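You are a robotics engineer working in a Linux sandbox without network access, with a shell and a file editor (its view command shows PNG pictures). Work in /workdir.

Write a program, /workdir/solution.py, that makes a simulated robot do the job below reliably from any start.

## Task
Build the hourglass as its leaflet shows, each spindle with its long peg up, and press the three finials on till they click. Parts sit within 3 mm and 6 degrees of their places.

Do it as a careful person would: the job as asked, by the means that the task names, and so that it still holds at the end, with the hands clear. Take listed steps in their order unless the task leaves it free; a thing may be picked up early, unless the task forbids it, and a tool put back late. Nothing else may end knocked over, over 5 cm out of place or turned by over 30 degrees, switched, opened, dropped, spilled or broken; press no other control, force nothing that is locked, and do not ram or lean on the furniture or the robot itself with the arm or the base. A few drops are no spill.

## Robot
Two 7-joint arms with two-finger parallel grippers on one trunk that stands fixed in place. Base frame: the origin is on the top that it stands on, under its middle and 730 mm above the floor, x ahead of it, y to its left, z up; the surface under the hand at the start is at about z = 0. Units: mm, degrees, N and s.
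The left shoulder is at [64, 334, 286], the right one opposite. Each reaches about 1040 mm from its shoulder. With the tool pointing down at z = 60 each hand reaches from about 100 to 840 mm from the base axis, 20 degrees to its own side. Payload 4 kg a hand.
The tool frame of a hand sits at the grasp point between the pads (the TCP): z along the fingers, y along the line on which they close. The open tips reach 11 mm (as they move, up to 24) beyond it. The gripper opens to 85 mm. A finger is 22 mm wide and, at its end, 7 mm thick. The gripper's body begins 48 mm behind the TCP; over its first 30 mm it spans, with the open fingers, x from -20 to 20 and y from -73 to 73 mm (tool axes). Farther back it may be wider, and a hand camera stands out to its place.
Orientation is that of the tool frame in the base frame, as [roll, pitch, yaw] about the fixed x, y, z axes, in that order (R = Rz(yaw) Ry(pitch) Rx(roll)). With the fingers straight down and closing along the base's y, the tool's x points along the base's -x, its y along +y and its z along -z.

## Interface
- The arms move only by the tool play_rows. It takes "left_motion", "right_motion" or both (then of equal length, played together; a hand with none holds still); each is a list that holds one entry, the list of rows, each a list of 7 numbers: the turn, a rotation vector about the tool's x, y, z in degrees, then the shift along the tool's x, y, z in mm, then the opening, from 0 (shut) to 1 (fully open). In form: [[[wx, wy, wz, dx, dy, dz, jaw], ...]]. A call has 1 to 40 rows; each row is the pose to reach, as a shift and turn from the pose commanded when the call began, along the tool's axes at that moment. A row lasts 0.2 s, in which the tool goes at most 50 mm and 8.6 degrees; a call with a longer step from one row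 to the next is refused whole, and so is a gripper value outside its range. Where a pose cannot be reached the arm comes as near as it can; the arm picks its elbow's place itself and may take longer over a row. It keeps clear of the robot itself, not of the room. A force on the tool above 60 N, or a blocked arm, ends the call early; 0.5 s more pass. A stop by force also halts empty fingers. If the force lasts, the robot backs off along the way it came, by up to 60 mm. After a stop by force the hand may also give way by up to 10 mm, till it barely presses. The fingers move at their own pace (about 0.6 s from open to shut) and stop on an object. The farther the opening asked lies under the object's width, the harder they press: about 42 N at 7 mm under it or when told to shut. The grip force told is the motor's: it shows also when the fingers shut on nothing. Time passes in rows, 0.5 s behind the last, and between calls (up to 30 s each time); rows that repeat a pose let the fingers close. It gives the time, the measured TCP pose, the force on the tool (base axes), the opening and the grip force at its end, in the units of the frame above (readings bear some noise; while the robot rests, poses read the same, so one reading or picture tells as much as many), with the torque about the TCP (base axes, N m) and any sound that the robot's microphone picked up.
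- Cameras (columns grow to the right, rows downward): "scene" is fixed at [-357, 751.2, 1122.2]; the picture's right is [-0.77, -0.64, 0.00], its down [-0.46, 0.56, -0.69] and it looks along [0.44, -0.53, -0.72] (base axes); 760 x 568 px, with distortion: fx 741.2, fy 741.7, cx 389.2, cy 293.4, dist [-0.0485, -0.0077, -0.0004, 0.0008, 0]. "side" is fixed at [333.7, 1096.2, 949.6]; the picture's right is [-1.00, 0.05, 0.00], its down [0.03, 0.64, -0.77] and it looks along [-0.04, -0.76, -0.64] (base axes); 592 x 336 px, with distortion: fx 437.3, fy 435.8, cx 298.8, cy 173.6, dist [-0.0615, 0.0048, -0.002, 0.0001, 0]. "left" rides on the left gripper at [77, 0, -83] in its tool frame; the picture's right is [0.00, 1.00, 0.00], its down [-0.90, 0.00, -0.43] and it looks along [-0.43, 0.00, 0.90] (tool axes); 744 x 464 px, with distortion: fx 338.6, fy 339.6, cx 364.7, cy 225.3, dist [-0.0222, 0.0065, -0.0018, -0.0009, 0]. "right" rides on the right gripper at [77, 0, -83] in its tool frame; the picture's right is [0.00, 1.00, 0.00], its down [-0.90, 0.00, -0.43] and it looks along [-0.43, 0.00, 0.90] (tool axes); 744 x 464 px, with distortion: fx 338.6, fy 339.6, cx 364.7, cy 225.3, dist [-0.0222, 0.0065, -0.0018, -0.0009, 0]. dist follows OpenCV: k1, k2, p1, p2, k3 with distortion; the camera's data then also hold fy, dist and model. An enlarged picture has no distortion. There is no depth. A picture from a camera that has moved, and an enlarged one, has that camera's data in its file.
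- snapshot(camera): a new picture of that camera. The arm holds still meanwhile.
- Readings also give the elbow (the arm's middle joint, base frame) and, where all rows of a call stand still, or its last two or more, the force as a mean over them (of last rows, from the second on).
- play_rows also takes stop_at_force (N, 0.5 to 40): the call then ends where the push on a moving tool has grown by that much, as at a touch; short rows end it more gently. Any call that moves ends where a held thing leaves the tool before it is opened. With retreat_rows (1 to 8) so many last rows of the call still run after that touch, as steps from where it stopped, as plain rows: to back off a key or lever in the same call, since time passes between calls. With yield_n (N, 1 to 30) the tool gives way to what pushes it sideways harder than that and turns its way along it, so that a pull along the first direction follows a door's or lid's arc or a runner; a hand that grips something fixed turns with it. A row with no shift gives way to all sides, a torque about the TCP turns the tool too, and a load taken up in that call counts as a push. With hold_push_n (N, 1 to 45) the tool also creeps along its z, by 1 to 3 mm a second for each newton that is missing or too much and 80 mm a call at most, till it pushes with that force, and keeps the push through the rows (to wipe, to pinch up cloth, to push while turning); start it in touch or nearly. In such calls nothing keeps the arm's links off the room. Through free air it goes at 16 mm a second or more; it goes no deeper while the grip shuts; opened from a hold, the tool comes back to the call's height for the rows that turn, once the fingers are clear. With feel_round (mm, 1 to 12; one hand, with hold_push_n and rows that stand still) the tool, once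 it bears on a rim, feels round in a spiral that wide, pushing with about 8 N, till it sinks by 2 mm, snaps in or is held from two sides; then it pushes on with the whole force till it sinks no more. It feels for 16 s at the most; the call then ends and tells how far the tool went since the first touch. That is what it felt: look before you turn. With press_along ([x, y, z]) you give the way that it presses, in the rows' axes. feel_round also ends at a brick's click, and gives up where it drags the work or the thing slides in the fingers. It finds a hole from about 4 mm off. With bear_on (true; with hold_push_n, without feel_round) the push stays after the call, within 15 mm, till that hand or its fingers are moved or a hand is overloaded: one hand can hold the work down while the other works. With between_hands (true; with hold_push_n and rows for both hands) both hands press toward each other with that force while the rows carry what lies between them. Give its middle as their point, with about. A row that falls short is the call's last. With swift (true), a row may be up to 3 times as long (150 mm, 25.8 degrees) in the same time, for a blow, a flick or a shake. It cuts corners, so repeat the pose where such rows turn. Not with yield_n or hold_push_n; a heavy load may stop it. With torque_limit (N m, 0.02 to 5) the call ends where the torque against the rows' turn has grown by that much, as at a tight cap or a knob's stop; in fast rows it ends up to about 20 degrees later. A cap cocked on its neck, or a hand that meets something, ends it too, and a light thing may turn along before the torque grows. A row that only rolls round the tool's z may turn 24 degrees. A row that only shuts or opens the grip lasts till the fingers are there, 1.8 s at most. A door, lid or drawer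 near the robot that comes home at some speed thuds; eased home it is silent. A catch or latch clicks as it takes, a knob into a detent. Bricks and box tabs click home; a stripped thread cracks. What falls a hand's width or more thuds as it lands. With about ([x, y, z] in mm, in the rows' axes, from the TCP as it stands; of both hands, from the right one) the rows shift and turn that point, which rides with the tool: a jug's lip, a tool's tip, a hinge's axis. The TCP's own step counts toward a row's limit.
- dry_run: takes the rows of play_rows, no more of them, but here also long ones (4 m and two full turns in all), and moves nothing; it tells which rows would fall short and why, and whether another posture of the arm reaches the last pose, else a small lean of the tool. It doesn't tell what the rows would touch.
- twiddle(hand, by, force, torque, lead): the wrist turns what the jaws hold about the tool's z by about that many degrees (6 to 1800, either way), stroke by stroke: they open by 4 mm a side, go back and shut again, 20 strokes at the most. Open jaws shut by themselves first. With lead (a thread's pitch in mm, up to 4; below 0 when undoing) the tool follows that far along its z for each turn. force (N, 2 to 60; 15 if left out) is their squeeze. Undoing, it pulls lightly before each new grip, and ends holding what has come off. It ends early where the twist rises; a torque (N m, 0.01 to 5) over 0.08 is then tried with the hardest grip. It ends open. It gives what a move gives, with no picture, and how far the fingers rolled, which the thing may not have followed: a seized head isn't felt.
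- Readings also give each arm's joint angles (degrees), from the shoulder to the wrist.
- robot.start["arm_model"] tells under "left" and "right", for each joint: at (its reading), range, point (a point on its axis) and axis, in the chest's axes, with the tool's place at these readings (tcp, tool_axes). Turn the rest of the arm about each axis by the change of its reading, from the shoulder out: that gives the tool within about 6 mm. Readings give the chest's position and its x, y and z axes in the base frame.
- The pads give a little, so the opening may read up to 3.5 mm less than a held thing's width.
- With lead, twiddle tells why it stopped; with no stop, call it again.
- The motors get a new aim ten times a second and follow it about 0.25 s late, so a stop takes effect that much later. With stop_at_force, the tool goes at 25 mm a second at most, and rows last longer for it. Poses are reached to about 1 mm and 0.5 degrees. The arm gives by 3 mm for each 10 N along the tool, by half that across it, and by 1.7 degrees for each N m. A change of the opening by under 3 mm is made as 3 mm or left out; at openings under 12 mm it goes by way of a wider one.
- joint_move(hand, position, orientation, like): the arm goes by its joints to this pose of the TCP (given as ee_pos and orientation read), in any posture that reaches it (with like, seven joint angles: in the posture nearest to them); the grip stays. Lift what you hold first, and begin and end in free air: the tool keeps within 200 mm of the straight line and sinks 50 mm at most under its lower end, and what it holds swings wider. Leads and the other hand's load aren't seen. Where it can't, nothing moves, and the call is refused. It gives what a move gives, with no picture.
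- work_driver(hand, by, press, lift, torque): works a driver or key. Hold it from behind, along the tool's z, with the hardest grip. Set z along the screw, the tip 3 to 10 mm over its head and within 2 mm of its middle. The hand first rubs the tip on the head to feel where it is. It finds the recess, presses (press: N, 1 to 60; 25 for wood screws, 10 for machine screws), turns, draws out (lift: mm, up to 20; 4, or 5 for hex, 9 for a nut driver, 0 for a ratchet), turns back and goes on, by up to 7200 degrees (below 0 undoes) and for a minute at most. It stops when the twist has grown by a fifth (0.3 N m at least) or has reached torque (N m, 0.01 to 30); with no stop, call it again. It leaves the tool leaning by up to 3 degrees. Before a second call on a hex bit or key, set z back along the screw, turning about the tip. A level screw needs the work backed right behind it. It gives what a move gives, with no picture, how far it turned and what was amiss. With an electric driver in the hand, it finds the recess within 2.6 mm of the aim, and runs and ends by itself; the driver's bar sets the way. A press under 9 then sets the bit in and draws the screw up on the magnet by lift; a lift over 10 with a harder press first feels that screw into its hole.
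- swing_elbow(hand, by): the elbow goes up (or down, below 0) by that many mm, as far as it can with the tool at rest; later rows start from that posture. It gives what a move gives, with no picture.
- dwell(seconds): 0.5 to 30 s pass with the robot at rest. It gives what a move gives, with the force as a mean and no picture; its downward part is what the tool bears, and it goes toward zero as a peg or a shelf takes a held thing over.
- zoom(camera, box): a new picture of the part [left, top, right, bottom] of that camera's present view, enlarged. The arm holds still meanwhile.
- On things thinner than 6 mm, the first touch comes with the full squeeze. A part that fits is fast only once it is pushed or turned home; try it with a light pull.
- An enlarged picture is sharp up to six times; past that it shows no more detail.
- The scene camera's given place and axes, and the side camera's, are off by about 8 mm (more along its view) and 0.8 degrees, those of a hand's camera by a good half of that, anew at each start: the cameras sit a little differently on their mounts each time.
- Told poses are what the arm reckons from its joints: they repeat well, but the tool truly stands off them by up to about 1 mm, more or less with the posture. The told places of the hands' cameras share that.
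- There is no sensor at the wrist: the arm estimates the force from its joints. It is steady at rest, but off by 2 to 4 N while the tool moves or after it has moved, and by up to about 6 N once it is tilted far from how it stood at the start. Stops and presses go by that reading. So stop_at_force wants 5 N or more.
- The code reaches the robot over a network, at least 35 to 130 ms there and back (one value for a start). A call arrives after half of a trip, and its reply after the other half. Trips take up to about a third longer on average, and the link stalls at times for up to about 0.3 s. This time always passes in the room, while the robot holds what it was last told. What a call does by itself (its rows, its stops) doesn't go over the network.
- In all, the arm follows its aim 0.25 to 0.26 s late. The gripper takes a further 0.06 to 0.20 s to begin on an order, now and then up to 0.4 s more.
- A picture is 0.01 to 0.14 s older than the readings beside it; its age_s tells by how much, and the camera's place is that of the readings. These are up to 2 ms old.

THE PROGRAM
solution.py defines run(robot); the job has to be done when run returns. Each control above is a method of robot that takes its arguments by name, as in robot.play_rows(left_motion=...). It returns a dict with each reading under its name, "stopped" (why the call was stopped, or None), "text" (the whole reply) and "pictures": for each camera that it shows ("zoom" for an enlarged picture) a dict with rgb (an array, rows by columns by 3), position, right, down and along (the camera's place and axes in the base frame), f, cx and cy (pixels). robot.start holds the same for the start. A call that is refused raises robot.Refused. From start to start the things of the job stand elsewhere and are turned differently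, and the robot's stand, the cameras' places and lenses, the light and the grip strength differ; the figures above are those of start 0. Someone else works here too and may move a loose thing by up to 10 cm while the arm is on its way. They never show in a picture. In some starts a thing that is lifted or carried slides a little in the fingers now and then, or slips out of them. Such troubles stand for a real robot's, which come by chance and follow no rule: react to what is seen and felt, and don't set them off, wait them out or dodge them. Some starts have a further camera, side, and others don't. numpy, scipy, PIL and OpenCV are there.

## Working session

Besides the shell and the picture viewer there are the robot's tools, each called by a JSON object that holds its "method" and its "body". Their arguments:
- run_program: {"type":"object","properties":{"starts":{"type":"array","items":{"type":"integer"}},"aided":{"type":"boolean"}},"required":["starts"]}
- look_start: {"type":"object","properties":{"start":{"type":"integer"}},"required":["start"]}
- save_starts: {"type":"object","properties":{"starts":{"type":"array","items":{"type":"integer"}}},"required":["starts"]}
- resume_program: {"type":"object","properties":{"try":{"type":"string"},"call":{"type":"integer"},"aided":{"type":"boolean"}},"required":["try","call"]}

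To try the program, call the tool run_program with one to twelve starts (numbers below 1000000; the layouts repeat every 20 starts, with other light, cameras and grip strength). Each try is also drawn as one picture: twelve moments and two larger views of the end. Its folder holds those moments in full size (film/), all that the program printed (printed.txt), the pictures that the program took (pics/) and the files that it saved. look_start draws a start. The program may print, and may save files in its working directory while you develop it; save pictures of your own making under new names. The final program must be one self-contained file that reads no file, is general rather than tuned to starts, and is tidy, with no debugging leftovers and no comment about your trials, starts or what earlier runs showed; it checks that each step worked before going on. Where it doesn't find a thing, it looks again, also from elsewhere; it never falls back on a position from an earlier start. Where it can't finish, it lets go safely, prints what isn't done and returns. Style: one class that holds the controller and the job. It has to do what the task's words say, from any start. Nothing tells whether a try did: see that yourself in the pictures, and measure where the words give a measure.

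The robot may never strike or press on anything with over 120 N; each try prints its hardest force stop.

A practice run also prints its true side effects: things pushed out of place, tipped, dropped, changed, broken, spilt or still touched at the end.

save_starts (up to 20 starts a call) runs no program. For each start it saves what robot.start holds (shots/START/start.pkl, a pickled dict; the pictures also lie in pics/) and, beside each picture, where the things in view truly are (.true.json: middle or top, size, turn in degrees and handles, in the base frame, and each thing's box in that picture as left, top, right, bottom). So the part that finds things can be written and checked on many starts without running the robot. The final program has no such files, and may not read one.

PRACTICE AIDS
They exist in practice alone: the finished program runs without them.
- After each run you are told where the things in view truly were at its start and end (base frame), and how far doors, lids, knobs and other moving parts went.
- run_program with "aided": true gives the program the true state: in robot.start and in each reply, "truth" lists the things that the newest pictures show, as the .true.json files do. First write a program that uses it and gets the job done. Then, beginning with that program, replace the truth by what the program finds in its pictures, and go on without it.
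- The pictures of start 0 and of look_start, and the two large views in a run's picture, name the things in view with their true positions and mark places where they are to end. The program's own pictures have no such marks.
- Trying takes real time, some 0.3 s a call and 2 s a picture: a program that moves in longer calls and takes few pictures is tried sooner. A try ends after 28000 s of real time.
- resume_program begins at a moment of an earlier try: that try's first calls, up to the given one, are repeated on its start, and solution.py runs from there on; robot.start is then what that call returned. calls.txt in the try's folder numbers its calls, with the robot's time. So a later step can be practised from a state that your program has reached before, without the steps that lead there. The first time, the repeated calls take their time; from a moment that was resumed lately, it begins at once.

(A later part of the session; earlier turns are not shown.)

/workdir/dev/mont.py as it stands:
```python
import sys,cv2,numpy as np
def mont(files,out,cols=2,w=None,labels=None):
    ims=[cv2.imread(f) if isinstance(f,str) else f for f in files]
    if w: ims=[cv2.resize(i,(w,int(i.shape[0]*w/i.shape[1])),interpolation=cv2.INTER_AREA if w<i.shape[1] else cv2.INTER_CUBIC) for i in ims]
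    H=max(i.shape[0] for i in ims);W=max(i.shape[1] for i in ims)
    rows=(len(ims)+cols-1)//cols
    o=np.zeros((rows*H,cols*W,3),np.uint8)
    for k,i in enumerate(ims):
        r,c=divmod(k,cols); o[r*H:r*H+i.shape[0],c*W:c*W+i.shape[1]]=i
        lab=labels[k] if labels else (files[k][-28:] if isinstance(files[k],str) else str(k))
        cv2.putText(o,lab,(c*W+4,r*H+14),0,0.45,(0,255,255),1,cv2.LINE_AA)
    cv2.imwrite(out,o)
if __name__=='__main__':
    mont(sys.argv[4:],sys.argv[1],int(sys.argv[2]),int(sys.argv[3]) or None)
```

```bash
cd /workdir && cat src/50_job.py src/90_run.py; ls runs/021_start69/pics | tr '\n' ' '
```

```text
    # ------------------------------------------------------------------------------------ handling

    def take_plan(self, hand, part, grasp):
        """The best way to come down on a part with a grasp, turned about the part's axis."""
        width, pose = GRIP[part.kind][0], part.pose
        if abs(pose[2, 2]) <= 0.95 and part.kind != 'top':
            pose = aligned(part.kind, pose, pose_of(rotation=turn([0, -90, 0])))
        floor = carry_over(pose, rings_of(part.kind))[:, 2].min() + 1.5
        angles = range(0, 360, 120) if part.kind == 'top' else range(5 * self.setbacks % 15, 360, 15)
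        tools = [pose @ spin(angle) @ grasp for angle in angles]
        tools = [shifted(tool, UP * max(floor - lowest_tip(tool, width), 0)) for tool in tools
                 if angle_between(tool[:3, 2], -UP) < 56 and abs(tool[2, 1]) < 0.3]
        costs = np.array([angle_between(tool[:3, 2], -UP) + 100 * abs(tool[2, 1]) for tool in tools])
        strokes = [[shifted(tool, UP * height) for height in (75, 25, 0)] for tool in tools]
        bearers = [other.name for other in self.built() if other.kind in DISCS and floor > 10]
        return self.plan(hand, strokes, width + 18, touch=['table', 'cradle', part.name, *bearers], costs=costs)

    def put_plan(self, hand, load, place):
        """The best way to bring a held part to its place: a look from above, down into it, and away."""
        grasp, depth = np.linalg.inv(load.pose), DEPTH[load.kind]
        width, _, _, lowest = GRIP[load.kind]
        if angle_between(grasp[:3, 2], -UP) > 55 or lowest_tip(grasp, width) < lowest - 1.5:
            return None
        target, outward = self.foot().pose @ place, self.foot().pose[:3, :3] @ place[:3, 3] * [1, 1, 0] / HOLE_CIRCLE
        tools = [target @ spin(angle) @ grasp for angle in range(0, 360, 120 if load.kind == 'top' else 15)]
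        tools = [tool for tool in tools if abs(tool[:3, 1] @ outward) < 0.75]
        strokes, back = [], {'top': 45, 'finial': 15}.get(load.kind, 0)
        for tool in tools:
            aside = 25 * outward if load.kind == 'spindle' else -tool[:3, 0] * [1, 1, 0] * back
            strokes.append([shifted(tool, step) for step in (aside + UP * (depth + 25), UP * (depth + 5), 0, UP * 75)])
        costs = np.array([angle_between(tool[:3, 2], -UP) + 15 * (1 - tool[:3, 0] @ outward) for tool in tools])
        if load.kind == 'spindle' and strokes:
            eyes = np.array([(stroke[0] @ self.mount[hand])[:3, 3] for stroke in strokes])
            marks = [carry_over(self.foot().pose @ spin(angle), [58, 0, FOOT_FACE]) for angle in range(0, 360, 45)]
            costs += 120 * np.mean([~self.in_sight(eyes, mark) for mark in marks], 0)
        touch = [part.name for part in self.built() if part.kind in HOSTS[load.kind]]
        return self.plan(hand, strokes, width + 12, load, touch, costs)

    def holding(self, part, grasp):
        return SimpleNamespace(part=part, kind=part.kind, pose=np.linalg.inv(grasp), balks=0)

    def best_grasp(self, hand, part, place):
        """The grasp with which a hand would best put a spindle in its place, and the cost; or None."""
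        plans = (self.put_plan(hand, self.holding(part, grasp_on(part.kind, tilt)), place) for tilt in TILTS[:7])
        return next(filter(None, plans), None)

    def best_offer(self, kind, parts, place):
        """The plan to take one of these parts with the hand and grasp that lead best to its place, and that part."""
        offers = []
        for (cost, grasp), hand in itertools.product(grasps_on(kind), HANDS):
            if offers and min(offers)[0] < 2 * cost + 60:
                break
            if plans := [(plan, part) for part in parts if (plan := self.take_plan(hand, part, grasp))]:
                plan, part = min(plans, key=lambda offer: offer[0].cost)
                onward = (self.best_grasp(OTHER[hand], part, place) if kind == 'spindle'
                          else self.put_plan(hand, self.holding(part, grasp), place))
                offers.append((cost + plan.cost + (onward.cost if onward else 300), len(offers), plan, part))
        return min(offers)[2:] if offers else None

    def fetch(self, kind, place):
        """Picks up a part of this kind, one that has strayed first."""
        parts = [part for part in self.parts if part.kind == kind and part.place is None]
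        if not parts or kind in self.last_seen:
            return self.search(kind, place)
        for choice in ([part for part in parts if part.stray], [part for part in parts if not part.stray]):
            if offer := self.best_offer(kind, choice, place):
                return self.take(*offer)
        if self.setbacks % 12 == 3:
            self.review(centre_of(kind, parts[0].pose))
        elif self.setbacks % 4 == 3:
            self.push_clear(parts[0])
        raise RuntimeError(f'neither hand can get at the {kind}')

    def push_plan(self, hand, part):
        """The best way to push a part from where it lies out into free room, with the shut fingers."""
        centre, outline = centre_of(part.kind, part.pose), carry_over(part.pose, rings_of(part.kind))
        strokes, costs = [], []
        for heading in range(0, 360, 15):
            way = turn([0, 0, heading])[:, 0]
            room = self.room_at(centre + way * np.c_[[0, 15, 40, 90]], part)
            if room.min() <= room[0] - 2:
                continue
            start = np.r_[centre[:2], 0] + way * (((outline - centre) @ way).min() - 18)
            for quarter, tilt in itertools.product((90, 270, 0, 180), (0, 20, -20, 40, -40)):
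                tool = pose_of(start) @ spin(heading + quarter) @ shut_tips(tilt)
                tool = shifted(tool, UP * (outline[:, 2].min() + 3 - lowest_tip(tool, 0)))
                strokes.append([shifted(tool, step) for step in (60 * UP, 0, 40 * way, 100 * way, 100 * way + 60 * UP)])
                costs.append(abs(tilt) + 20 * (quarter % 180 == 0) + 2 * max(130 - room[-1], 0))
        return self.plan(hand, strokes, 0, touch=['table', part.name], costs=np.array(costs))

    def push_clear(self, part):
        """Pushes a part that cannot be gripped, if that is possible. It is then looked for anew."""
        if plans := [plan for hand in HANDS if (plan := self.push_plan(hand, part))]:
            plan = min(plans, key=lambda plan: plan.cost)
            self.travel(plan)
            self.slide(plan.hand, opening=0, wait=2)
            if self.lower(plan.hand, plan.poses[1], 30) < 5:
                self.slide(plan.hand, plan.poses[3], pace=5, stop_at_force=10)
            self.rise(plan.hand, 60)
        self.strike_off(part)

    def take(self, plan, part):
        """Measures a part from above, grips it and lifts it."""
        hand, grasp = plan.hand, np.linalg.inv(part.pose) @ plan.poses[-1]
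        self.travel(plan)
        self.slide(hand, opening=plan.opening)
        self.measure_part(hand, part)
        goal = part.pose @ grasp
        self.as_planned(goal, plan.poses[-1])
        self.slide(hand, shifted(goal, UP * 75))
        if self.lower(hand, goal, 25) > 12 or not self.grip(hand, part):
            self.slide(hand, opening=plan.opening)
            self.rise(hand, 75)
            self.strike_off(part)
            raise RuntimeError(f'the {hand} hand has missed the {part.kind}')
        self.rise(hand, 55)

    def as_planned(self, goal, planned):
        """Insists that a measured goal lies so near to the planned one that the plan still holds."""
        shift, twist = gap_between(planned, goal)
        if np.linalg.norm(shift) > 10 or np.linalg.norm(twist) > 8:
            raise RuntimeError('things have shifted since the move was planned')

    def grip(self, hand, part):
        """Shuts the fingers on a part, and tells whether they have it."""
        self.slide(hand, opening=0, wait=3)
        if abs(self.width(hand) - GRIP[part.kind][0]) > 4:
            return False
        pose = np.linalg.inv(self.tool(hand)) @ part.pose
        across = centre_of(part.kind, pose)[1] if part.kind != 'spindle' else pose[1, 3]
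        self.load[hand] = self.holding(part, np.linalg.inv(shifted(pose, [0, -across, 0])))
        return True

    def let_go(self, hand, opening):
        """Eases off, opens the fingers and leaves the part where it is."""
        load, self.load[hand] = self.load[hand], None
        load.part.pose = self.tool(hand) @ load.pose
        if (push := self.state[hand + '_ft_force'][2]) > 5:
            self.rise(hand, 0.3 * (push - 2))
        self.slide(hand, opening=opening, wait=2)

    def meetings(self, giver, grasp):
        """Pairs of plans by which both hands meet on a spindle, low over the table."""
        taker, load = OTHER[giver], self.load[giver]
        side, foot = np.sign(self.arms[taker].shoulder[1]), self.foot().pose[:3, 3]
        spots = np.array(list(itertools.product((250, 330, 410), range(-240, 241, 120), (130, 230, 330))), float)
        dislike = np.abs(spots - [350, 0, 0]) @ [1, 1, 3] + np.linalg.norm(spots - foot, axis=1) / 2
        for spot in spots[np.argsort(dislike)]:
            for axis in ([0, side, 1], [0, side, 1.7], [-0.7, side, 1.3], [0.7, side, 1.3]):
                poses = [pose_of(spot, axes_from(axis, UP)) @ spin(angle) for angle in range(0, 360, 30)]
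                tools = [[tool] for pose in poses if (tool := pose @ np.linalg.inv(load.pose))[2, 2] < -0.3]
                if giving := self.plan(giver, tools, 0, load, least=25):
                    pose = giving.poses[0] @ load.pose
                    along, across = pose[:3, 2], np.cross(giving.poses[0][:3, 2], pose[:3, 2])
                    goals = [pose_of(pose[:3, 3], axes_from(along, across * way)) @ grasp for way in (1, -1)]
                    strokes = [[shifted(goal, along * back) for back in (70, 35, 0)] for goal in goals]
                    centres, radii, _ = self.balls(giver, giving.track, 40, None)
                    if taking := self.plan(taker, strokes, 40, other=(centres[0], radii), least=5):
                        yield giving, taking

    def hand_over(self, giver, place):
        """Passes a spindle to the other hand, which takes it from its upper end. Tells whether that is possible."""
        taker, load = OTHER[giver], self.load[giver]
        onward = self.best_grasp(taker, load.part, place)
        if not onward or abs(load.pose[2, 2]) > 0.6:
            return False
        pairs = list(itertools.islice(self.meetings(giver, np.linalg.inv(onward.load.pose)), 6))
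        if not pairs:
            return False
        giving, taking = min(pairs, key=lambda pair: pair[0].cost + pair[1].cost)
        grasp = np.linalg.inv(giving.poses[0] @ load.pose) @ taking.poses[-1]
        self.travel(giving)
        self.travel(taking, make_room=False)
        self.slide(taker, opening=40)
        self.measure_load(giver)
        load.part.pose = self.tool(giver) @ load.pose
        goal = load.part.pose @ grasp
        self.as_planned(goal, taking.poses[-1])
        before = shifted(goal, load.part.pose[:3, 2] * 55)
        self.slide(taker, before)
        if self.slide(taker, goal, pace=5, stop_at_force=10)['stopped'] or not self.grip(taker, load.part):
            self.slide(taker, opening=40)
            self.slide(taker, before, pace=15)
            raise RuntimeError(f'the {taker} hand has missed the spindle')
        self.load[giver] = None
        self.slide(giver, opening=40, wait=2)
        self.slide(giver, self.tool(giver) @ pose_of([0, 0, -70]), pace=20)
        return True

    def set_down(self, hand):
        """Sets a held part on a free spot between the arms, upright if it can, so that it may be taken anew."""
        load = self.load[hand]
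        spots = np.array(list(itertools.product(range(220, 461, 60), range(-240, 241, 60), [40])), float)
        dislike = np.linalg.norm(spots - [330, 0, 40], axis=1) / 8 + np.maximum(140 - self.room_at(spots, load.part), 0)
        rests, targets, costs = [(9, 90), (20, 80)] if load.kind == 'spindle' else RESTS[load.kind], [], []
        for spot, cost in zip(spots[np.argsort(dislike)[:8]], np.sort(dislike)):
            for (height, tilt), heading in itertools.product(rests, range(0, 360, 30)):
                for roll in range(0, 360, 180) if 0 < tilt < 180 else [0]:
                    rest = pose_of(UP * height, turn([0, 0, heading]) @ turn([0, tilt, 0]))
                    tool = aligned_grasp(rest, roll, load)
                    if angle_between(tool[:3, 2], -UP) < (82 if load.kind == 'spindle' else 66):
                        targets.append(shifted(tool, (spot - centre_of(load.kind, rest)) * [1, 1, 0]))
                        costs.append(cost + 2 * tilt + 20 * height * (load.kind == 'spindle') + 30 * rest[0, 2])
        plan = self.plan(hand, [[shifted(tool, UP * height) for height in (40, 0, 75)] for tool in targets],
                         GRIP[load.kind][0] + 16, load, ['table'], np.array(costs))
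        if not plan:
            raise RuntimeError(f'there is no spot to set the {load.kind} on')
        target = plan.poses[1] @ load.pose
        self.travel(plan)
        self.measure_load(hand)
        goal = target @ np.linalg.inv(load.pose)
        self.as_planned(goal, plan.poses[1])
        self.lower(hand, goal, 15, 4)
        self.let_go(hand, plan.opening)
        load.part.pose = target
        self.rise(hand, 75)

    # ------------------------------------------------------------------------------------ building

    def insert(self, plan, place):
        """Lowers a held part into its place, lets go of it and looks whether it sits there."""
        hand, load, part = plan.hand, plan.load, plan.load.part
        turned_place = np.linalg.inv(self.foot().pose) @ plan.poses[2] @ load.pose
        self.travel(plan)
        self.slide(hand)
        self.measure_load(hand)
        self.measure_assembly(hand)
        goal, depth = self.foot().pose @ turned_place @ np.linalg.inv(load.pose), DEPTH[load.kind]
        self.as_planned(goal, plan.poses[2])
        clicks, enough = self.clicks, min(depth / 2, 4.5)
        if self.lower(hand, goal, depth + 5, 6) > enough and self.clicks == clicks:
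            self.bear_down(hand, 10, feel_round=3)
        if not -4.5 < self.tool(hand)[2, 3] - goal[2, 3] <= enough and self.clicks == clicks:
            load.balks += 1
            self.slide(hand, shifted(goal, UP * (depth + 25)), pace=10)
            raise RuntimeError(f'the {load.kind} does not come to rest in its place')
        if load.kind == 'finial':
            self.press(hand, clicks, (15, 25))
        self.let_go(hand, plan.opening)
        self.rise(hand, 75)
        part.clicked = load.kind == 'finial' and self.clicks > clicks
        if not part.clicked and not self.in_place([self.view(hand, [(load.kind, part.pose)], 45)], load.kind, place):
            self.strike_off(part)
            raise RuntimeError(f'the {load.kind} is not seen in its place')
        part.place, part.pose = place, self.foot().pose @ place

    def press(self, hand, clicks, pushes):
        """Presses down on one spot, harder and harder, till more than so many clicks have been heard."""
        spot = self.tool(hand)
        for push in pushes:
            if self.clicks == clicks:
                self.bear_down(hand, push, shifted(spot, UP * (self.tool(hand)[2, 3] - spot[2, 3])))

    def press_home(self, part):
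        """Presses a finial that sits on its peg with the tips of the shut fingers."""
        crest = pose_of(part.pose[:3, 3] + UP * BULK['finial'][0][2])
        strokes = [[shifted(crest @ spin(angle) @ shut_tips(tilt), UP * height) for height in (45, 0)]
                   for angle in range(0, 360, 30) for tilt in (0, 10, -10)]
        plans = [self.plan(hand, strokes, 0, touch=[part.name], costs=np.tile([0, 30, 30], 12)) for hand in HANDS]
        if not any(plans):
            raise RuntimeError('neither hand can get at the finial')
        plan, clicks = min(filter(None, plans), key=lambda plan: plan.cost), self.clicks
        self.travel(plan)
        self.slide(plan.hand, opening=0, wait=2)
        self.lower(plan.hand, plan.poses[1], 15, 5)
        self.press(plan.hand, clicks, (15, 25, 35, 45))
        self.rise(plan.hand, 60)
        part.clicked = self.clicks > clicks
        if not part.clicked:
            raise RuntimeError('the finial does not click')

    def advance(self, kind, place):
        """Does the next thing that a step of the leaflet needs."""
        hand = next((hand for hand in HANDS if self.load[hand]), None)
        if not self.foot():
            self.search('foot', np.eye(4))
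        elif not hand:
            self.fetch(kind, place)
        elif self.load[hand].balks < 3 and (plan := self.put_plan(hand, self.load[hand], place)):
            self.insert(plan, place)
        elif kind != 'spindle' or not self.hand_over(hand, place):
            self.set_down(hand)

    def persist(self, attempts, done, action, *arguments):
        """Repeats an action, whatever setbacks it meets, till something is done. Tells whether it is."""
        self.setbacks = 0
        for _ in range(attempts):
            if done():
                break
            try:
                action(*arguments)
            except (RuntimeError, ValueError, self.robot.Refused) as setback:
                self.setbacks += 1
                print(f'Setback: {setback}.')
        return done()

    def build(self):
        self.survey()
        for kind, place in LEAFLET:
            self.persist(ATTEMPTS, lambda: self.part_at(place) or self.vain_searches > 2, self.advance, kind, place)
            if not (part := self.part_at(place)):
                return
            if kind == 'finial':
                self.persist(3, lambda: part.clicked, self.press_home, part)

    def undone(self):
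        return [kind for kind, place in LEAFLET
                if not (part := self.part_at(place)) or kind == 'finial' and not part.clicked]

    def finish(self):
        """Sets down what is still held, takes the hands away and tells how the job stands."""
        for hand in HANDS:
            self.persist(5, lambda: not self.load[hand], self.set_down, hand)
            self.persist(3, lambda: self.tool(hand)[2, 3] > 350, self.park, hand)
        print('Not done: ' + ', '.join(self.undone()) + '.' if self.undone() else 'The hourglass is built.')


def run(robot):
    builder = HourglassBuilder(robot)
    try:
        builder.build()
    except (RuntimeError, ValueError, robot.Refused) as trouble:
        print(f'Giving up: {trouble}.')
    finally:
        builder.finish()
000_left.json 000_left.png 000_right.json 000_right.png 000_scene.json 000_scene.png 000_side.json 000_side.png 008_left.json 008_left.png 010_left.json 010_left.png 012_left.json 012_left.png 017_right.json 017_right.png 019_right.json 019_right.png 022_right.json 022_right.png 026_left.json 026_left.png 028_left.json 028_left.png 030_left.json 030_left.png 034_left.json 034_left.png 036_left.json 036_left.png 038_left.json 038_left.png 042_left.json 042_left.png 044_left.json 044_left.png 046_left.json 046_left.png 050_left.json 050_left.png 052_left.json 052_left.png 054_left.json 054_left.png 058_right.json 058_right.png 060_right.json 060_right.png 062_right.json 062_right.png 066_right.json 066_right.png 068_right.json 068_right.png 070_right.json 070_right.png 074_right.json 074_right.png 076_right.json 076_right.png 078_right.json 078_right.png 082_right.json 082_right.png 084_right.json 084_right.png 086_right.json 086_right.png 091_left.json 091_left.png 093_left.json 093_left.png 096_left.json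 096_left.png 100_right.json 100_right.png 102_right.json 102_right.png 104_right.json 104_right.png 109_left.json 109_left.png 110_zoom.json 110_zoom.png 114_left.json 114_left.png 115_zoom.json 115_zoom.png 119_left.json 119_left.png 120_zoom.json 120_zoom.png 123_left.json 123_left.png 124_zoom.json 124_zoom.png 130_right.json 130_right.png 131_zoom.json 131_zoom.png 134_right.json 134_right.png 135_zoom.json 135_zoom.png 139_right.json 139_right.png 140_zoom.json 140_zoom.png 143_right.json 143_right.png 144_zoom.json 144_zoom.png 148_right.json 148_right.png 161_right.json 161_right.png 163_right.json 163_right.png 166_right.json 166_right.png 169_right.json 169_right.png 173_right.json 173_right.png 177_right.json 177_right.png 188_zoom.json 188_zoom.png 199_right.json 199_right.png 207_left.json 207_left.png 209_left.json 209_left.png 211_left.json 211_left.png 214_left.json 214_left.png 218_left.json 218_left.png 224_right.json 224_right.png 229_right.json 229_right.png 236_right.json 236_right.png 247_right.json 247_right.png 255_right.json 255_right.png 260_left.json 260_left.png 266_right.json 266_right.png 274_zoom.json 274_zoom.png 285_right.json 285_right.png 292_right.json 292_right.png 302_right.json 302_right.png 313_zoom.json 313_zoom.png 314_zoom.json 314_zoom.png 323_zoom.json 323_zoom.png 329_right.json 329_right.png 331_right.json 331_right.png 333_right.json 333_right.png 336_right.json 336_right.png 340_right.json 340_right.png 343_right.json 343_right.png 345_right.json 345_right.png 347_right.json 347_right.png 351_left.json 351_left.png 354_left.json 354_left.png 357_left.json 357_left.png 360_left.json 360_left.png 363_left.json 363_left.png 367_left.json 367_left.png 370_right.json 370_right.png 372_right.json 372_right.png 374_right.json 374_right.png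 377_left.json 377_left.png 380_left.json 380_left.png 384_right.json 384_right.png 386_right.json 386_right.png 388_right.json 388_right.png 391_right.json 391_right.png 393_right.json 393_right.png 395_right.json 395_right.png 399_right.json 399_right.png 401_right.json 401_right.png 403_right.json 403_right.png 407_left.json 407_left.png 410_left.json 410_left.png 413_left.json 413_left.png 416_left.json 416_left.png 419_left.json 419_left.png 422_left.json 422_left.png 426_left.json 426_left.png 429_left.json 429_left.png 432_left.json 432_left.png 434_left.json 434_left.png 436_left.json 436_left.png 440_right.json 440_right.png 443_right.json 443_right.png 446_right.json 446_right.png 449_right.json 449_right.png 452_left.json 452_left.png 455_right.json 455_right.png 461_left.json 461_left.png 463_left.json 463_left.png 465_left.json 465_left.png 471_right.json 471_right.png 473_right.json 473_right.png 475_right.json 475_right.png 479_right.json 479_right.png 481_right.json 481_right.png 483_right.json 483_right.png 486_right.json 486_right.png 488_right.json 488_right.png 490_right.json 490_right.png 494_right.json 494_right.png 498_right.json 498_right.png 501_right.json 501_right.png 506_right.json 506_right.png 509_right.json 509_right.png 511_right.json 511_right.png 513_right.json 513_right.png 516_right.json 516_right.png 518_right.json 518_right.png 520_right.json 520_right.png 523_right.json 523_right.png 526_right.json 526_right.png 530_right.json 530_right.png 533_right.json 533_right.png 537_right.json 537_right.png 539_right.json 539_right.png 541_right.json 541_right.png 544_right.json 544_right.png 546_right.json 546_right.png 548_right.json 548_right.png 552_right.json 552_right.png 555_right.json 555_right.png 558_right.json 558_right.png 562_right.json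 562_right.png 566_right.json 566_right.png 568_right.json 568_right.png 570_right.json 570_right.png 575_right.json 575_right.png 577_right.json 577_right.png 579_right.json 579_right.png 582_left.json 582_left.png 584_left.json 584_left.png 586_left.json 586_left.png 590_left.json 590_left.png 593_left.json 593_left.png 596_left.json 596_left.png 598_left.json 598_left.png 600_left.json 600_left.png 603_left.json 603_left.png 605_left.json 605_left.png 607_left.json 607_left.png 611_left.json 611_left.png 613_left.json 613_left.png 615_left.json 615_left.png 618_left.json 618_left.png 620_left.json 620_left.png 622_left.json 622_left.png 625_right.json 625_right.png 628_right.json 628_right.png 631_left.json 631_left.png 633_left.json 633_left.png 635_left.json 635_left.png 640_right.json 640_right.png 643_right.json 643_right.png 647_right.json 647_right.png 650_right.json 650_right.png 653_right.json 653_right.png 657_right.json 657_right.png 660_right.json 660_right.png 663_right.json 663_right.png 666_right.json 666_right.png 668_right.json 668_right.png 670_right.json 670_right.png 
```

```bash
cd /workdir && cat dev/vis.py | head -60; sed -n 140,200p runs/021_start69/calls.txt | cut -c1-260
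```

```text
import sys; sys.path[:0]=['.','dev']
import pickle,time,json,cv2,numpy as np
from mont import mont; from lay import things
import solution as S
from types import SimpleNamespace
np.set_printoptions(precision=2,suppress=True,linewidth=170)
def loadv(path):
    path=path.replace('.png',''); d=json.load(open(path+'.json')); d['rgb']=cv2.imread(path+'.png')[:,:,::-1]
    v=S.view_of(d); v.blind=np.zeros(v.shades.shape[:2],bool); return v
def bgr(v):
    L=v.shades@np.linalg.inv(np.array([[1,1,1/3],[0,-2,1/3],[-1,1,1/3]])); im=np.exp(L)-6
    return np.ascontiguousarray(np.clip(im*(200/np.quantile(im,.98)),0,255)[:,:,::-1]).astype(np.uint8)
def draw(v,bodies,screens=(),im=None,col=None,k=1,reach=.5):
    im=cv2.resize(bgr(v),None,fx=k,fy=k,interpolation=cv2.INTER_CUBIC) if im is None else im
    p,a=S.visible_edges(v,bodies,list(screens))
    if len(p)<2: return im
    t,w=S.nearest_steps(v,p,a,reach)
    for q,ww in zip(S.project(v,p),w): cv2.circle(im,tuple((((q+.5)*k-.5)*8).astype(int)),8,col or ((0,255,0) if ww>.4 else (0,0,255)),-1,cv2.LINE_AA,3)
    return im
def crop(v,im,bodies,k=1,pad=15):
    p=np.concatenate([S.project(v,S.edges_of(kd,ps,v.pose[:3,3])[0]) for kd,ps in bodies])*k
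    lo=np.maximum(p.min(0)-pad,0).astype(int); hi=(p.max(0)+pad).astype(int); return im[lo[1]:hi[1],lo[0]:hi[0]]
def fitbox(im,w,h):
    f=min(w/im.shape[1],h/im.shape[0]); return cv2.resize(im,None,fx=f,fy=f,interpolation=cv2.INTER_AREA if f<1 else cv2.INTER_CUBIC)
KIND={'hourglass foot':'foot','cork seat':'seat','sand glass':'glass','knobbed hourglass top':'top','turned spindle':'spindle','acorn finial':'finial'}
def true_pose(t):
    k=KIND[t['name']]; c=np.array(t['centre'],float)
    if k=='spindle':
        ax=S.turn([0,0,t['yaw']])@[0,1,0]; return S.pose_of(c-7.5*ax,S.axes_from(ax,S.UP))
    return S.pose_of(c*[1,1,0])@S.spin(t['yaw']+90)
def true_parts(s): return [(KIND[t['name']],true_pose(t)) for t in things(s) if t['name'] in KIND]
import glob,os
def load_run(r,pred=lambda m:True):
    meta=pickle.load(open(r+'/meta.pkl','rb'))
    fs=[f for f in sorted(glob.glob(r+'/pics/*.png'),key=lambda f:int(os.path.basename(f).split('_')[0])) if not os.path.basename(f).startswith('000')]
    assert len(fs)==len(meta),(len(fs),len(meta))
    out=[]
    for m,f in zip(meta,fs):
        if pred(m):
            v=loadv(f); v.told=v.pose; v.slack=np.array(m['slack'])[:6]; v.hand=m['hand']; v.pose=m['pose']; v.fingers=m['fingers']; v.balls=m['balls']; v.blind=S.covered_by(v,*v.balls); v.m=m; v.file=f; out.append(v)
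    return out
140 291.0 s play_rows
141 291.1 s snapshot
142 292.4 s play_rows
143 292.5 s snapshot
144 301.0 s joint_move
145 301.8 s play_rows
146 301.9 s snapshot
147 310.8 s joint_move
148 311.6 s play_rows
149 311.7 s snapshot
150 331.9 s joint_move
151 333.1 s play_rows
152 333.3 s snapshot
153 334.4 s play_rows
154 337.0 s play_rows
155 337.9 s play_rows
156 340.3 s play_rows
157 342.1 s play_rows
158 343.5 s play_rows
159 348.5 s joint_move
160 350.8 s joint_move
161 353.6 s joint_move
162 353.7 s zoom
163 355.8 s play_rows
164 356.7 s play_rows
165 359.1 s play_rows
166 360.5 s play_rows
167 362.3 s play_rows
168 369.8 s joint_move
169 371.3 s joint_move
170 372.6 s joint_move
171 374.0 s play_rows
172 374.1 s snapshot
173 376.9 s joint_move
174 380.1 s joint_move
175 382.5 s joint_move
176 384.9 s joint_move
177 390.4 s joint_move
178 391.2 s play_rows
179 391.4 s snapshot
180 392.6 s play_rows
181 392.8 s snapshot
182 394.0 s play_rows
183 394.2 s snapshot
184 406.4 s joint_move
185 407.3 s play_rows
186 407.4 s snapshot
187 412.9 s joint_move
188 413.7 s play_rows
189 413.8 s snapshot
190 428.9 s joint_move
191 431.9 s joint_move
192 434.8 s joint_move
193 435.6 s play_rows
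194 435.7 s snapshot
195 443.5 s joint_move
196 445.1 s joint_move
197 446.8 s joint_move
198 447.6 s play_rows
199 447.7 s snapshot
200 453.9 s joint_move
```

```bash
cd /workdir && python - <<'E'
from PIL import Image, ImageDraw
import glob
names=['148','161','169','173','177','188','199','207','214']
ims=[]
for n in names:
    f=glob.glob(f'runs/021_start69/pics/{n}_*.png')[0]
    im=Image.open(f).convert('RGB').resize((620,387)); ImageDraw.Draw(im).text((5,5),n,fill=(255,0,0)); ims.append(im)
W=Image.new('RGB',(620*3,387*3))
for i,im in enumerate(ims): W.paste(im,((i%3)*620,(i//3)*387))
W.save('/tmp/m1.png')
E
```

```text
(no output)
```

View /tmp/m1.png

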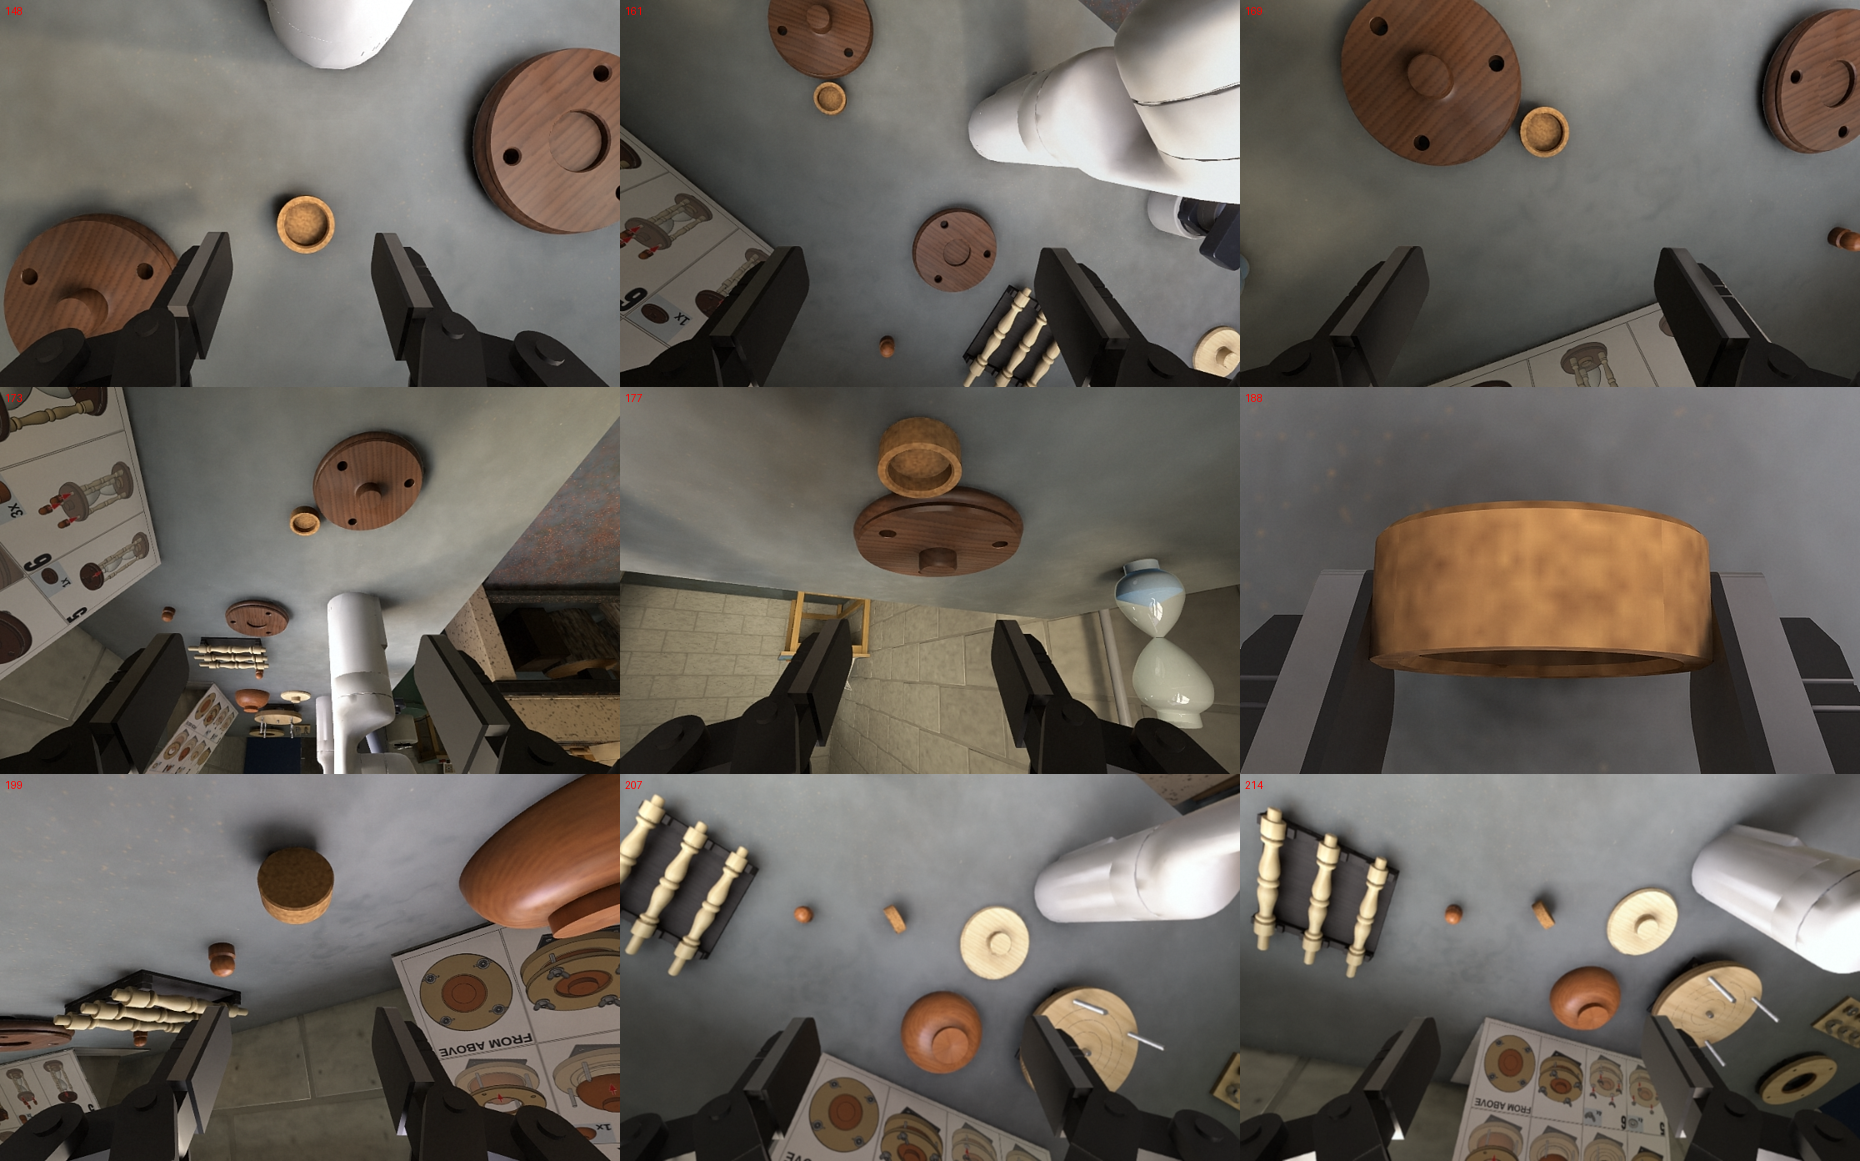

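```bash
cd /workdir && python - <<'E'
from PIL import Image, ImageDraw
import glob
names=['224','229','236','247','255','266','274','285','292','302','313','323']
ims=[]
for n in names:
    f=glob.glob(f'runs/021_start69/pics/{n}_*.png')[0]
    im=Image.open(f).convert('RGB').resize((480,300)); ImageDraw.Draw(im).text((5,5),n,fill=(255,0,0)); ims.append(im)
W=Image.new('RGB',(480*4,300*3))
for i,im in enumerate(ims): W.paste(im,((i%4)*480,(i//4)*300))
W.save('/tmp/m1.png')
E
cat runs/021_start69/pics/169_right.json; cat dev/harness.py; cat dev/job1.py
```

```text
{"position": [119.2, -574.7, 245.6], "right": [0.4915, 0.8543, 0.1693], "down": [0.8267, -0.5188, 0.2179], "along": [0.274, 0.0329, -0.9612], "f": 338.6, "cx": 364.7, "cy": 225.3, "fy": 339.6, "dist": [-0.0222, 0.0065, -0.0018, -0.0009, 0], "model": "radial", "age_s": 0.053}

import pickle,time,sys,traceback
np.set_printoptions(precision=2,suppress=True,linewidth=170)
KIND={'hourglass foot':'foot','cork seat':'seat','sand glass':'glass','knobbed hourglass top':'top','turned spindle':'spindle','acorn finial':'finial'}
MID={'foot':11,'seat':7,'glass':72,'top':16,'spindle':7.5,'finial':12.5}
def yaw_of(pose): return bearing_of(pose[:3,0])
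class Logged(HourglassBuilder):
    n=0; verbose=True
    def __init__(self,robot):
        super().__init__(robot); self.meta=[]; self.tag=''; self.real={}; self.moves=[]
    def call(self,control,**a):
        h=a.get('hand') or ('left' if 'left_motion' in a else 'right' if 'right_motion' in a else None); t=time.time(); q0=h and self.posture(h); w0=h and self.width(h)
        try: return super().call(control,**a)
        except self.robot.Refused as e:
            print('   REFUSED',control,str(e)[:150]); h=None; self.n-=1; raise
        finally:
            self.n+=1; S=self.state; self.real[control]=self.real.get(control,0)+time.time()-t
            if h:
                self.n+=0; self.moves.append((self.n,control,h,q0,self.posture(h),max(w0,self.width(h)),S['t']))
                extra=[l[:110] for l in S['text'].split('\n') if not l.startswith(('t:','left_','right_','chest','truth','head pan','force stops so','stops so')) and 'joints allow' not in l]
                print(f"  #{self.n} {control[:1]}{h[0]} t{S['t']:.0f}",*S[h+'_ee_pos'],'F',*S[h+'_ft_force'],'w',S[h+'_width'],f'({time.time()-t:.0f}s)',*extra)
    def view(self,hand,*a,**k):
        v=super().view(hand,*a,**k); v.n=self.n
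        self.meta.append(dict(n=self.n,tag=self.tag,hand=hand,pose=v.pose,lens=v.lens,slack=v.slack,tool=self.tool(hand),fingers=v.fingers,balls=v.balls,truth=self.state.get('truth'),parts=[(p.kind,p.pose.copy(),p.place is not None) for p in self.parts],load=self.load[hand] and (self.load[hand].part.kind,self.load[hand].pose.copy())))
        return v
    def true_off(self,kind,pose):
        self.known=getattr(self,'known',{})
        ts=[t for t in self.state.get('truth') or [] if KIND.get(t['name'])==kind]
        if not ts: return 'untold'
        c=carry_over(pose,[0,0,MID[kind]]); t=min(ts,key=lambda t:np.linalg.norm(t['centre']-c)); s=f"off {np.round(c-t['centre'],1)}"
        if kind in('foot','top'): s+=f" yaw {(yaw_of(pose)-t['yaw']-90+60)%120-60:.1f}"
        if kind=='spindle' and abs(pose[2,2])<.5: s+=f" yaw {(np.degrees(np.arctan2(pose[1,2],pose[0,2]))-t['yaw']-90+180)%360-180:.1f}"
        return s+f" tilt {angle_between(pose[:3,2],UP):.1f}/{t['tilt']}"
def logged_run(cls,robot):
    t=time.time(); out=sys.stdout; sys.stdout=open('log.txt','w',buffering=1); d=cls(robot)
    try: m=d.job()
    except Exception as e: traceback.print_exc(file=sys.stdout); m=repr(e)
    pickle.dump(d.meta,open('meta.pkl','wb')); pickle.dump(dict(moves=d.moves,arms=d.arms,walls=d.walls,sills=d.sills,cloud=d.cloud,clutter=d.clutter and d.clutter.data),open('moves.pkl','wb')); print({k:round(v) for k,v in d.real.items()})
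    sys.stdout.close(); sys.stdout=out; print(m,'real',round(time.time()-t),'cpu',round(time.process_time()))


def _wrap(name):
    def f(self,*a,**k):
        desc=' '.join(x if isinstance(x,str) else getattr(x,'name',None) or getattr(x,'hand','') for x in a if not isinstance(x,(list,np.ndarray,dict,tuple)))
        print(f'> {name} {desc}'); old,self.tag=self.tag,name; t=time.process_time()
        try: return getattr(super(Dev,self),name)(*a,**k)
        finally: self.tag=old
    return f
_fit_part=fit_part; LAST=[]
def fit_part(*a,**k):
    f=_fit_part(*a,**k); LAST.append(f); return f
_fit_camera=fit_camera
def fit_camera(*a):
    f=_fit_camera(*a); print('   camera',f.kind,f'{f.share:.2f}',f.correction); return f
class Dev(Logged):
    for _n in 'calibrate search find_assembly review push_clear fetch take hand_over set_down insert press_home park'.split(): locals()[_n]=_wrap(_n)
    def note(self,kind,pose):
        p=super().note(kind,pose); print('   noted',p.name,centre_of(kind,pose),self.true_off(kind,pose)); return p
    def measure_part(self,hand,part):
        old=part.pose; del LAST[:]
        try: super().measure_part(hand,part)
        finally: print('   PART',part.kind,'shares',*[f'{f.share:.2f}' for f in LAST],'moved',part.pose[:3,3]-old[:3,3],self.true_off(part.kind,part.pose))
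    def measure_load(self,hand):
        L=self.load[hand]; old=L.pose; del LAST[:]
        super().measure_load(hand)
        print('   LOAD',L.kind,f'share {max(f.share for f in LAST[:18 if L.kind=="glass" else 6]):.2f} best {max(f.share for f in LAST):.2f} n {LAST[0].count}','moved',centre_of(L.kind,L.pose)-centre_of(L.kind,old),f'{angle_between(L.pose[:3,2],old[:3,2]):.1f}',self.true_off(L.kind,self.tool(hand)@L.pose))
    def fit_hosts(self,views,kind,others):
        old=self.foot().pose; f=super().fit_hosts(views,kind,others)
        print('   HOSTS',kind,f'share {f.share:.2f} n {f.count}','moved',f.pose[:3,3]-old[:3,3],f'{yaw_of(f.pose)-yaw_of(old):.1f}',self.true_off('foot',f.pose)); return f
    def in_place(self,views,kind,place):
        r=super().in_place(views,kind,place); f=LAST[-1]
        print('   PLACED',kind,r,f'share {f.share:.2f} n {f.count} tilt {angle_between(f.pose[:3,2],UP):.1f}',self.true_off(kind,f.pose)); return r
    def examine(self,find,view):
        print('   EXAMINE',find.kind,centre_of(find.kind,find.pose),f'share {find.share:.2f}'); fits=list(super().examine(find,view))
        for f in sorted(fits,key=lambda f:-f.merit)[:4]: print(f'      merit {f.merit:.2f}',centre_of(f.kind,f.pose),self.true_off(f.kind,f.pose))
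        return fits
    def lower(self,hand,goal,*a):
        r=super().lower(hand,goal,*a); print('   lowered, left',self.tool(hand)[:3,3]-goal[:3,3]); return r
    def job(self):
        try: self.build()
        finally: self.finish()
        undone=self.undone()
        return f"undone {undone} sim {self.state['t']:.0f} calls {self.n} setbacks {open('log.txt').read().count('Setback')}"
def run(robot): logged_run(Dev,robot)
```

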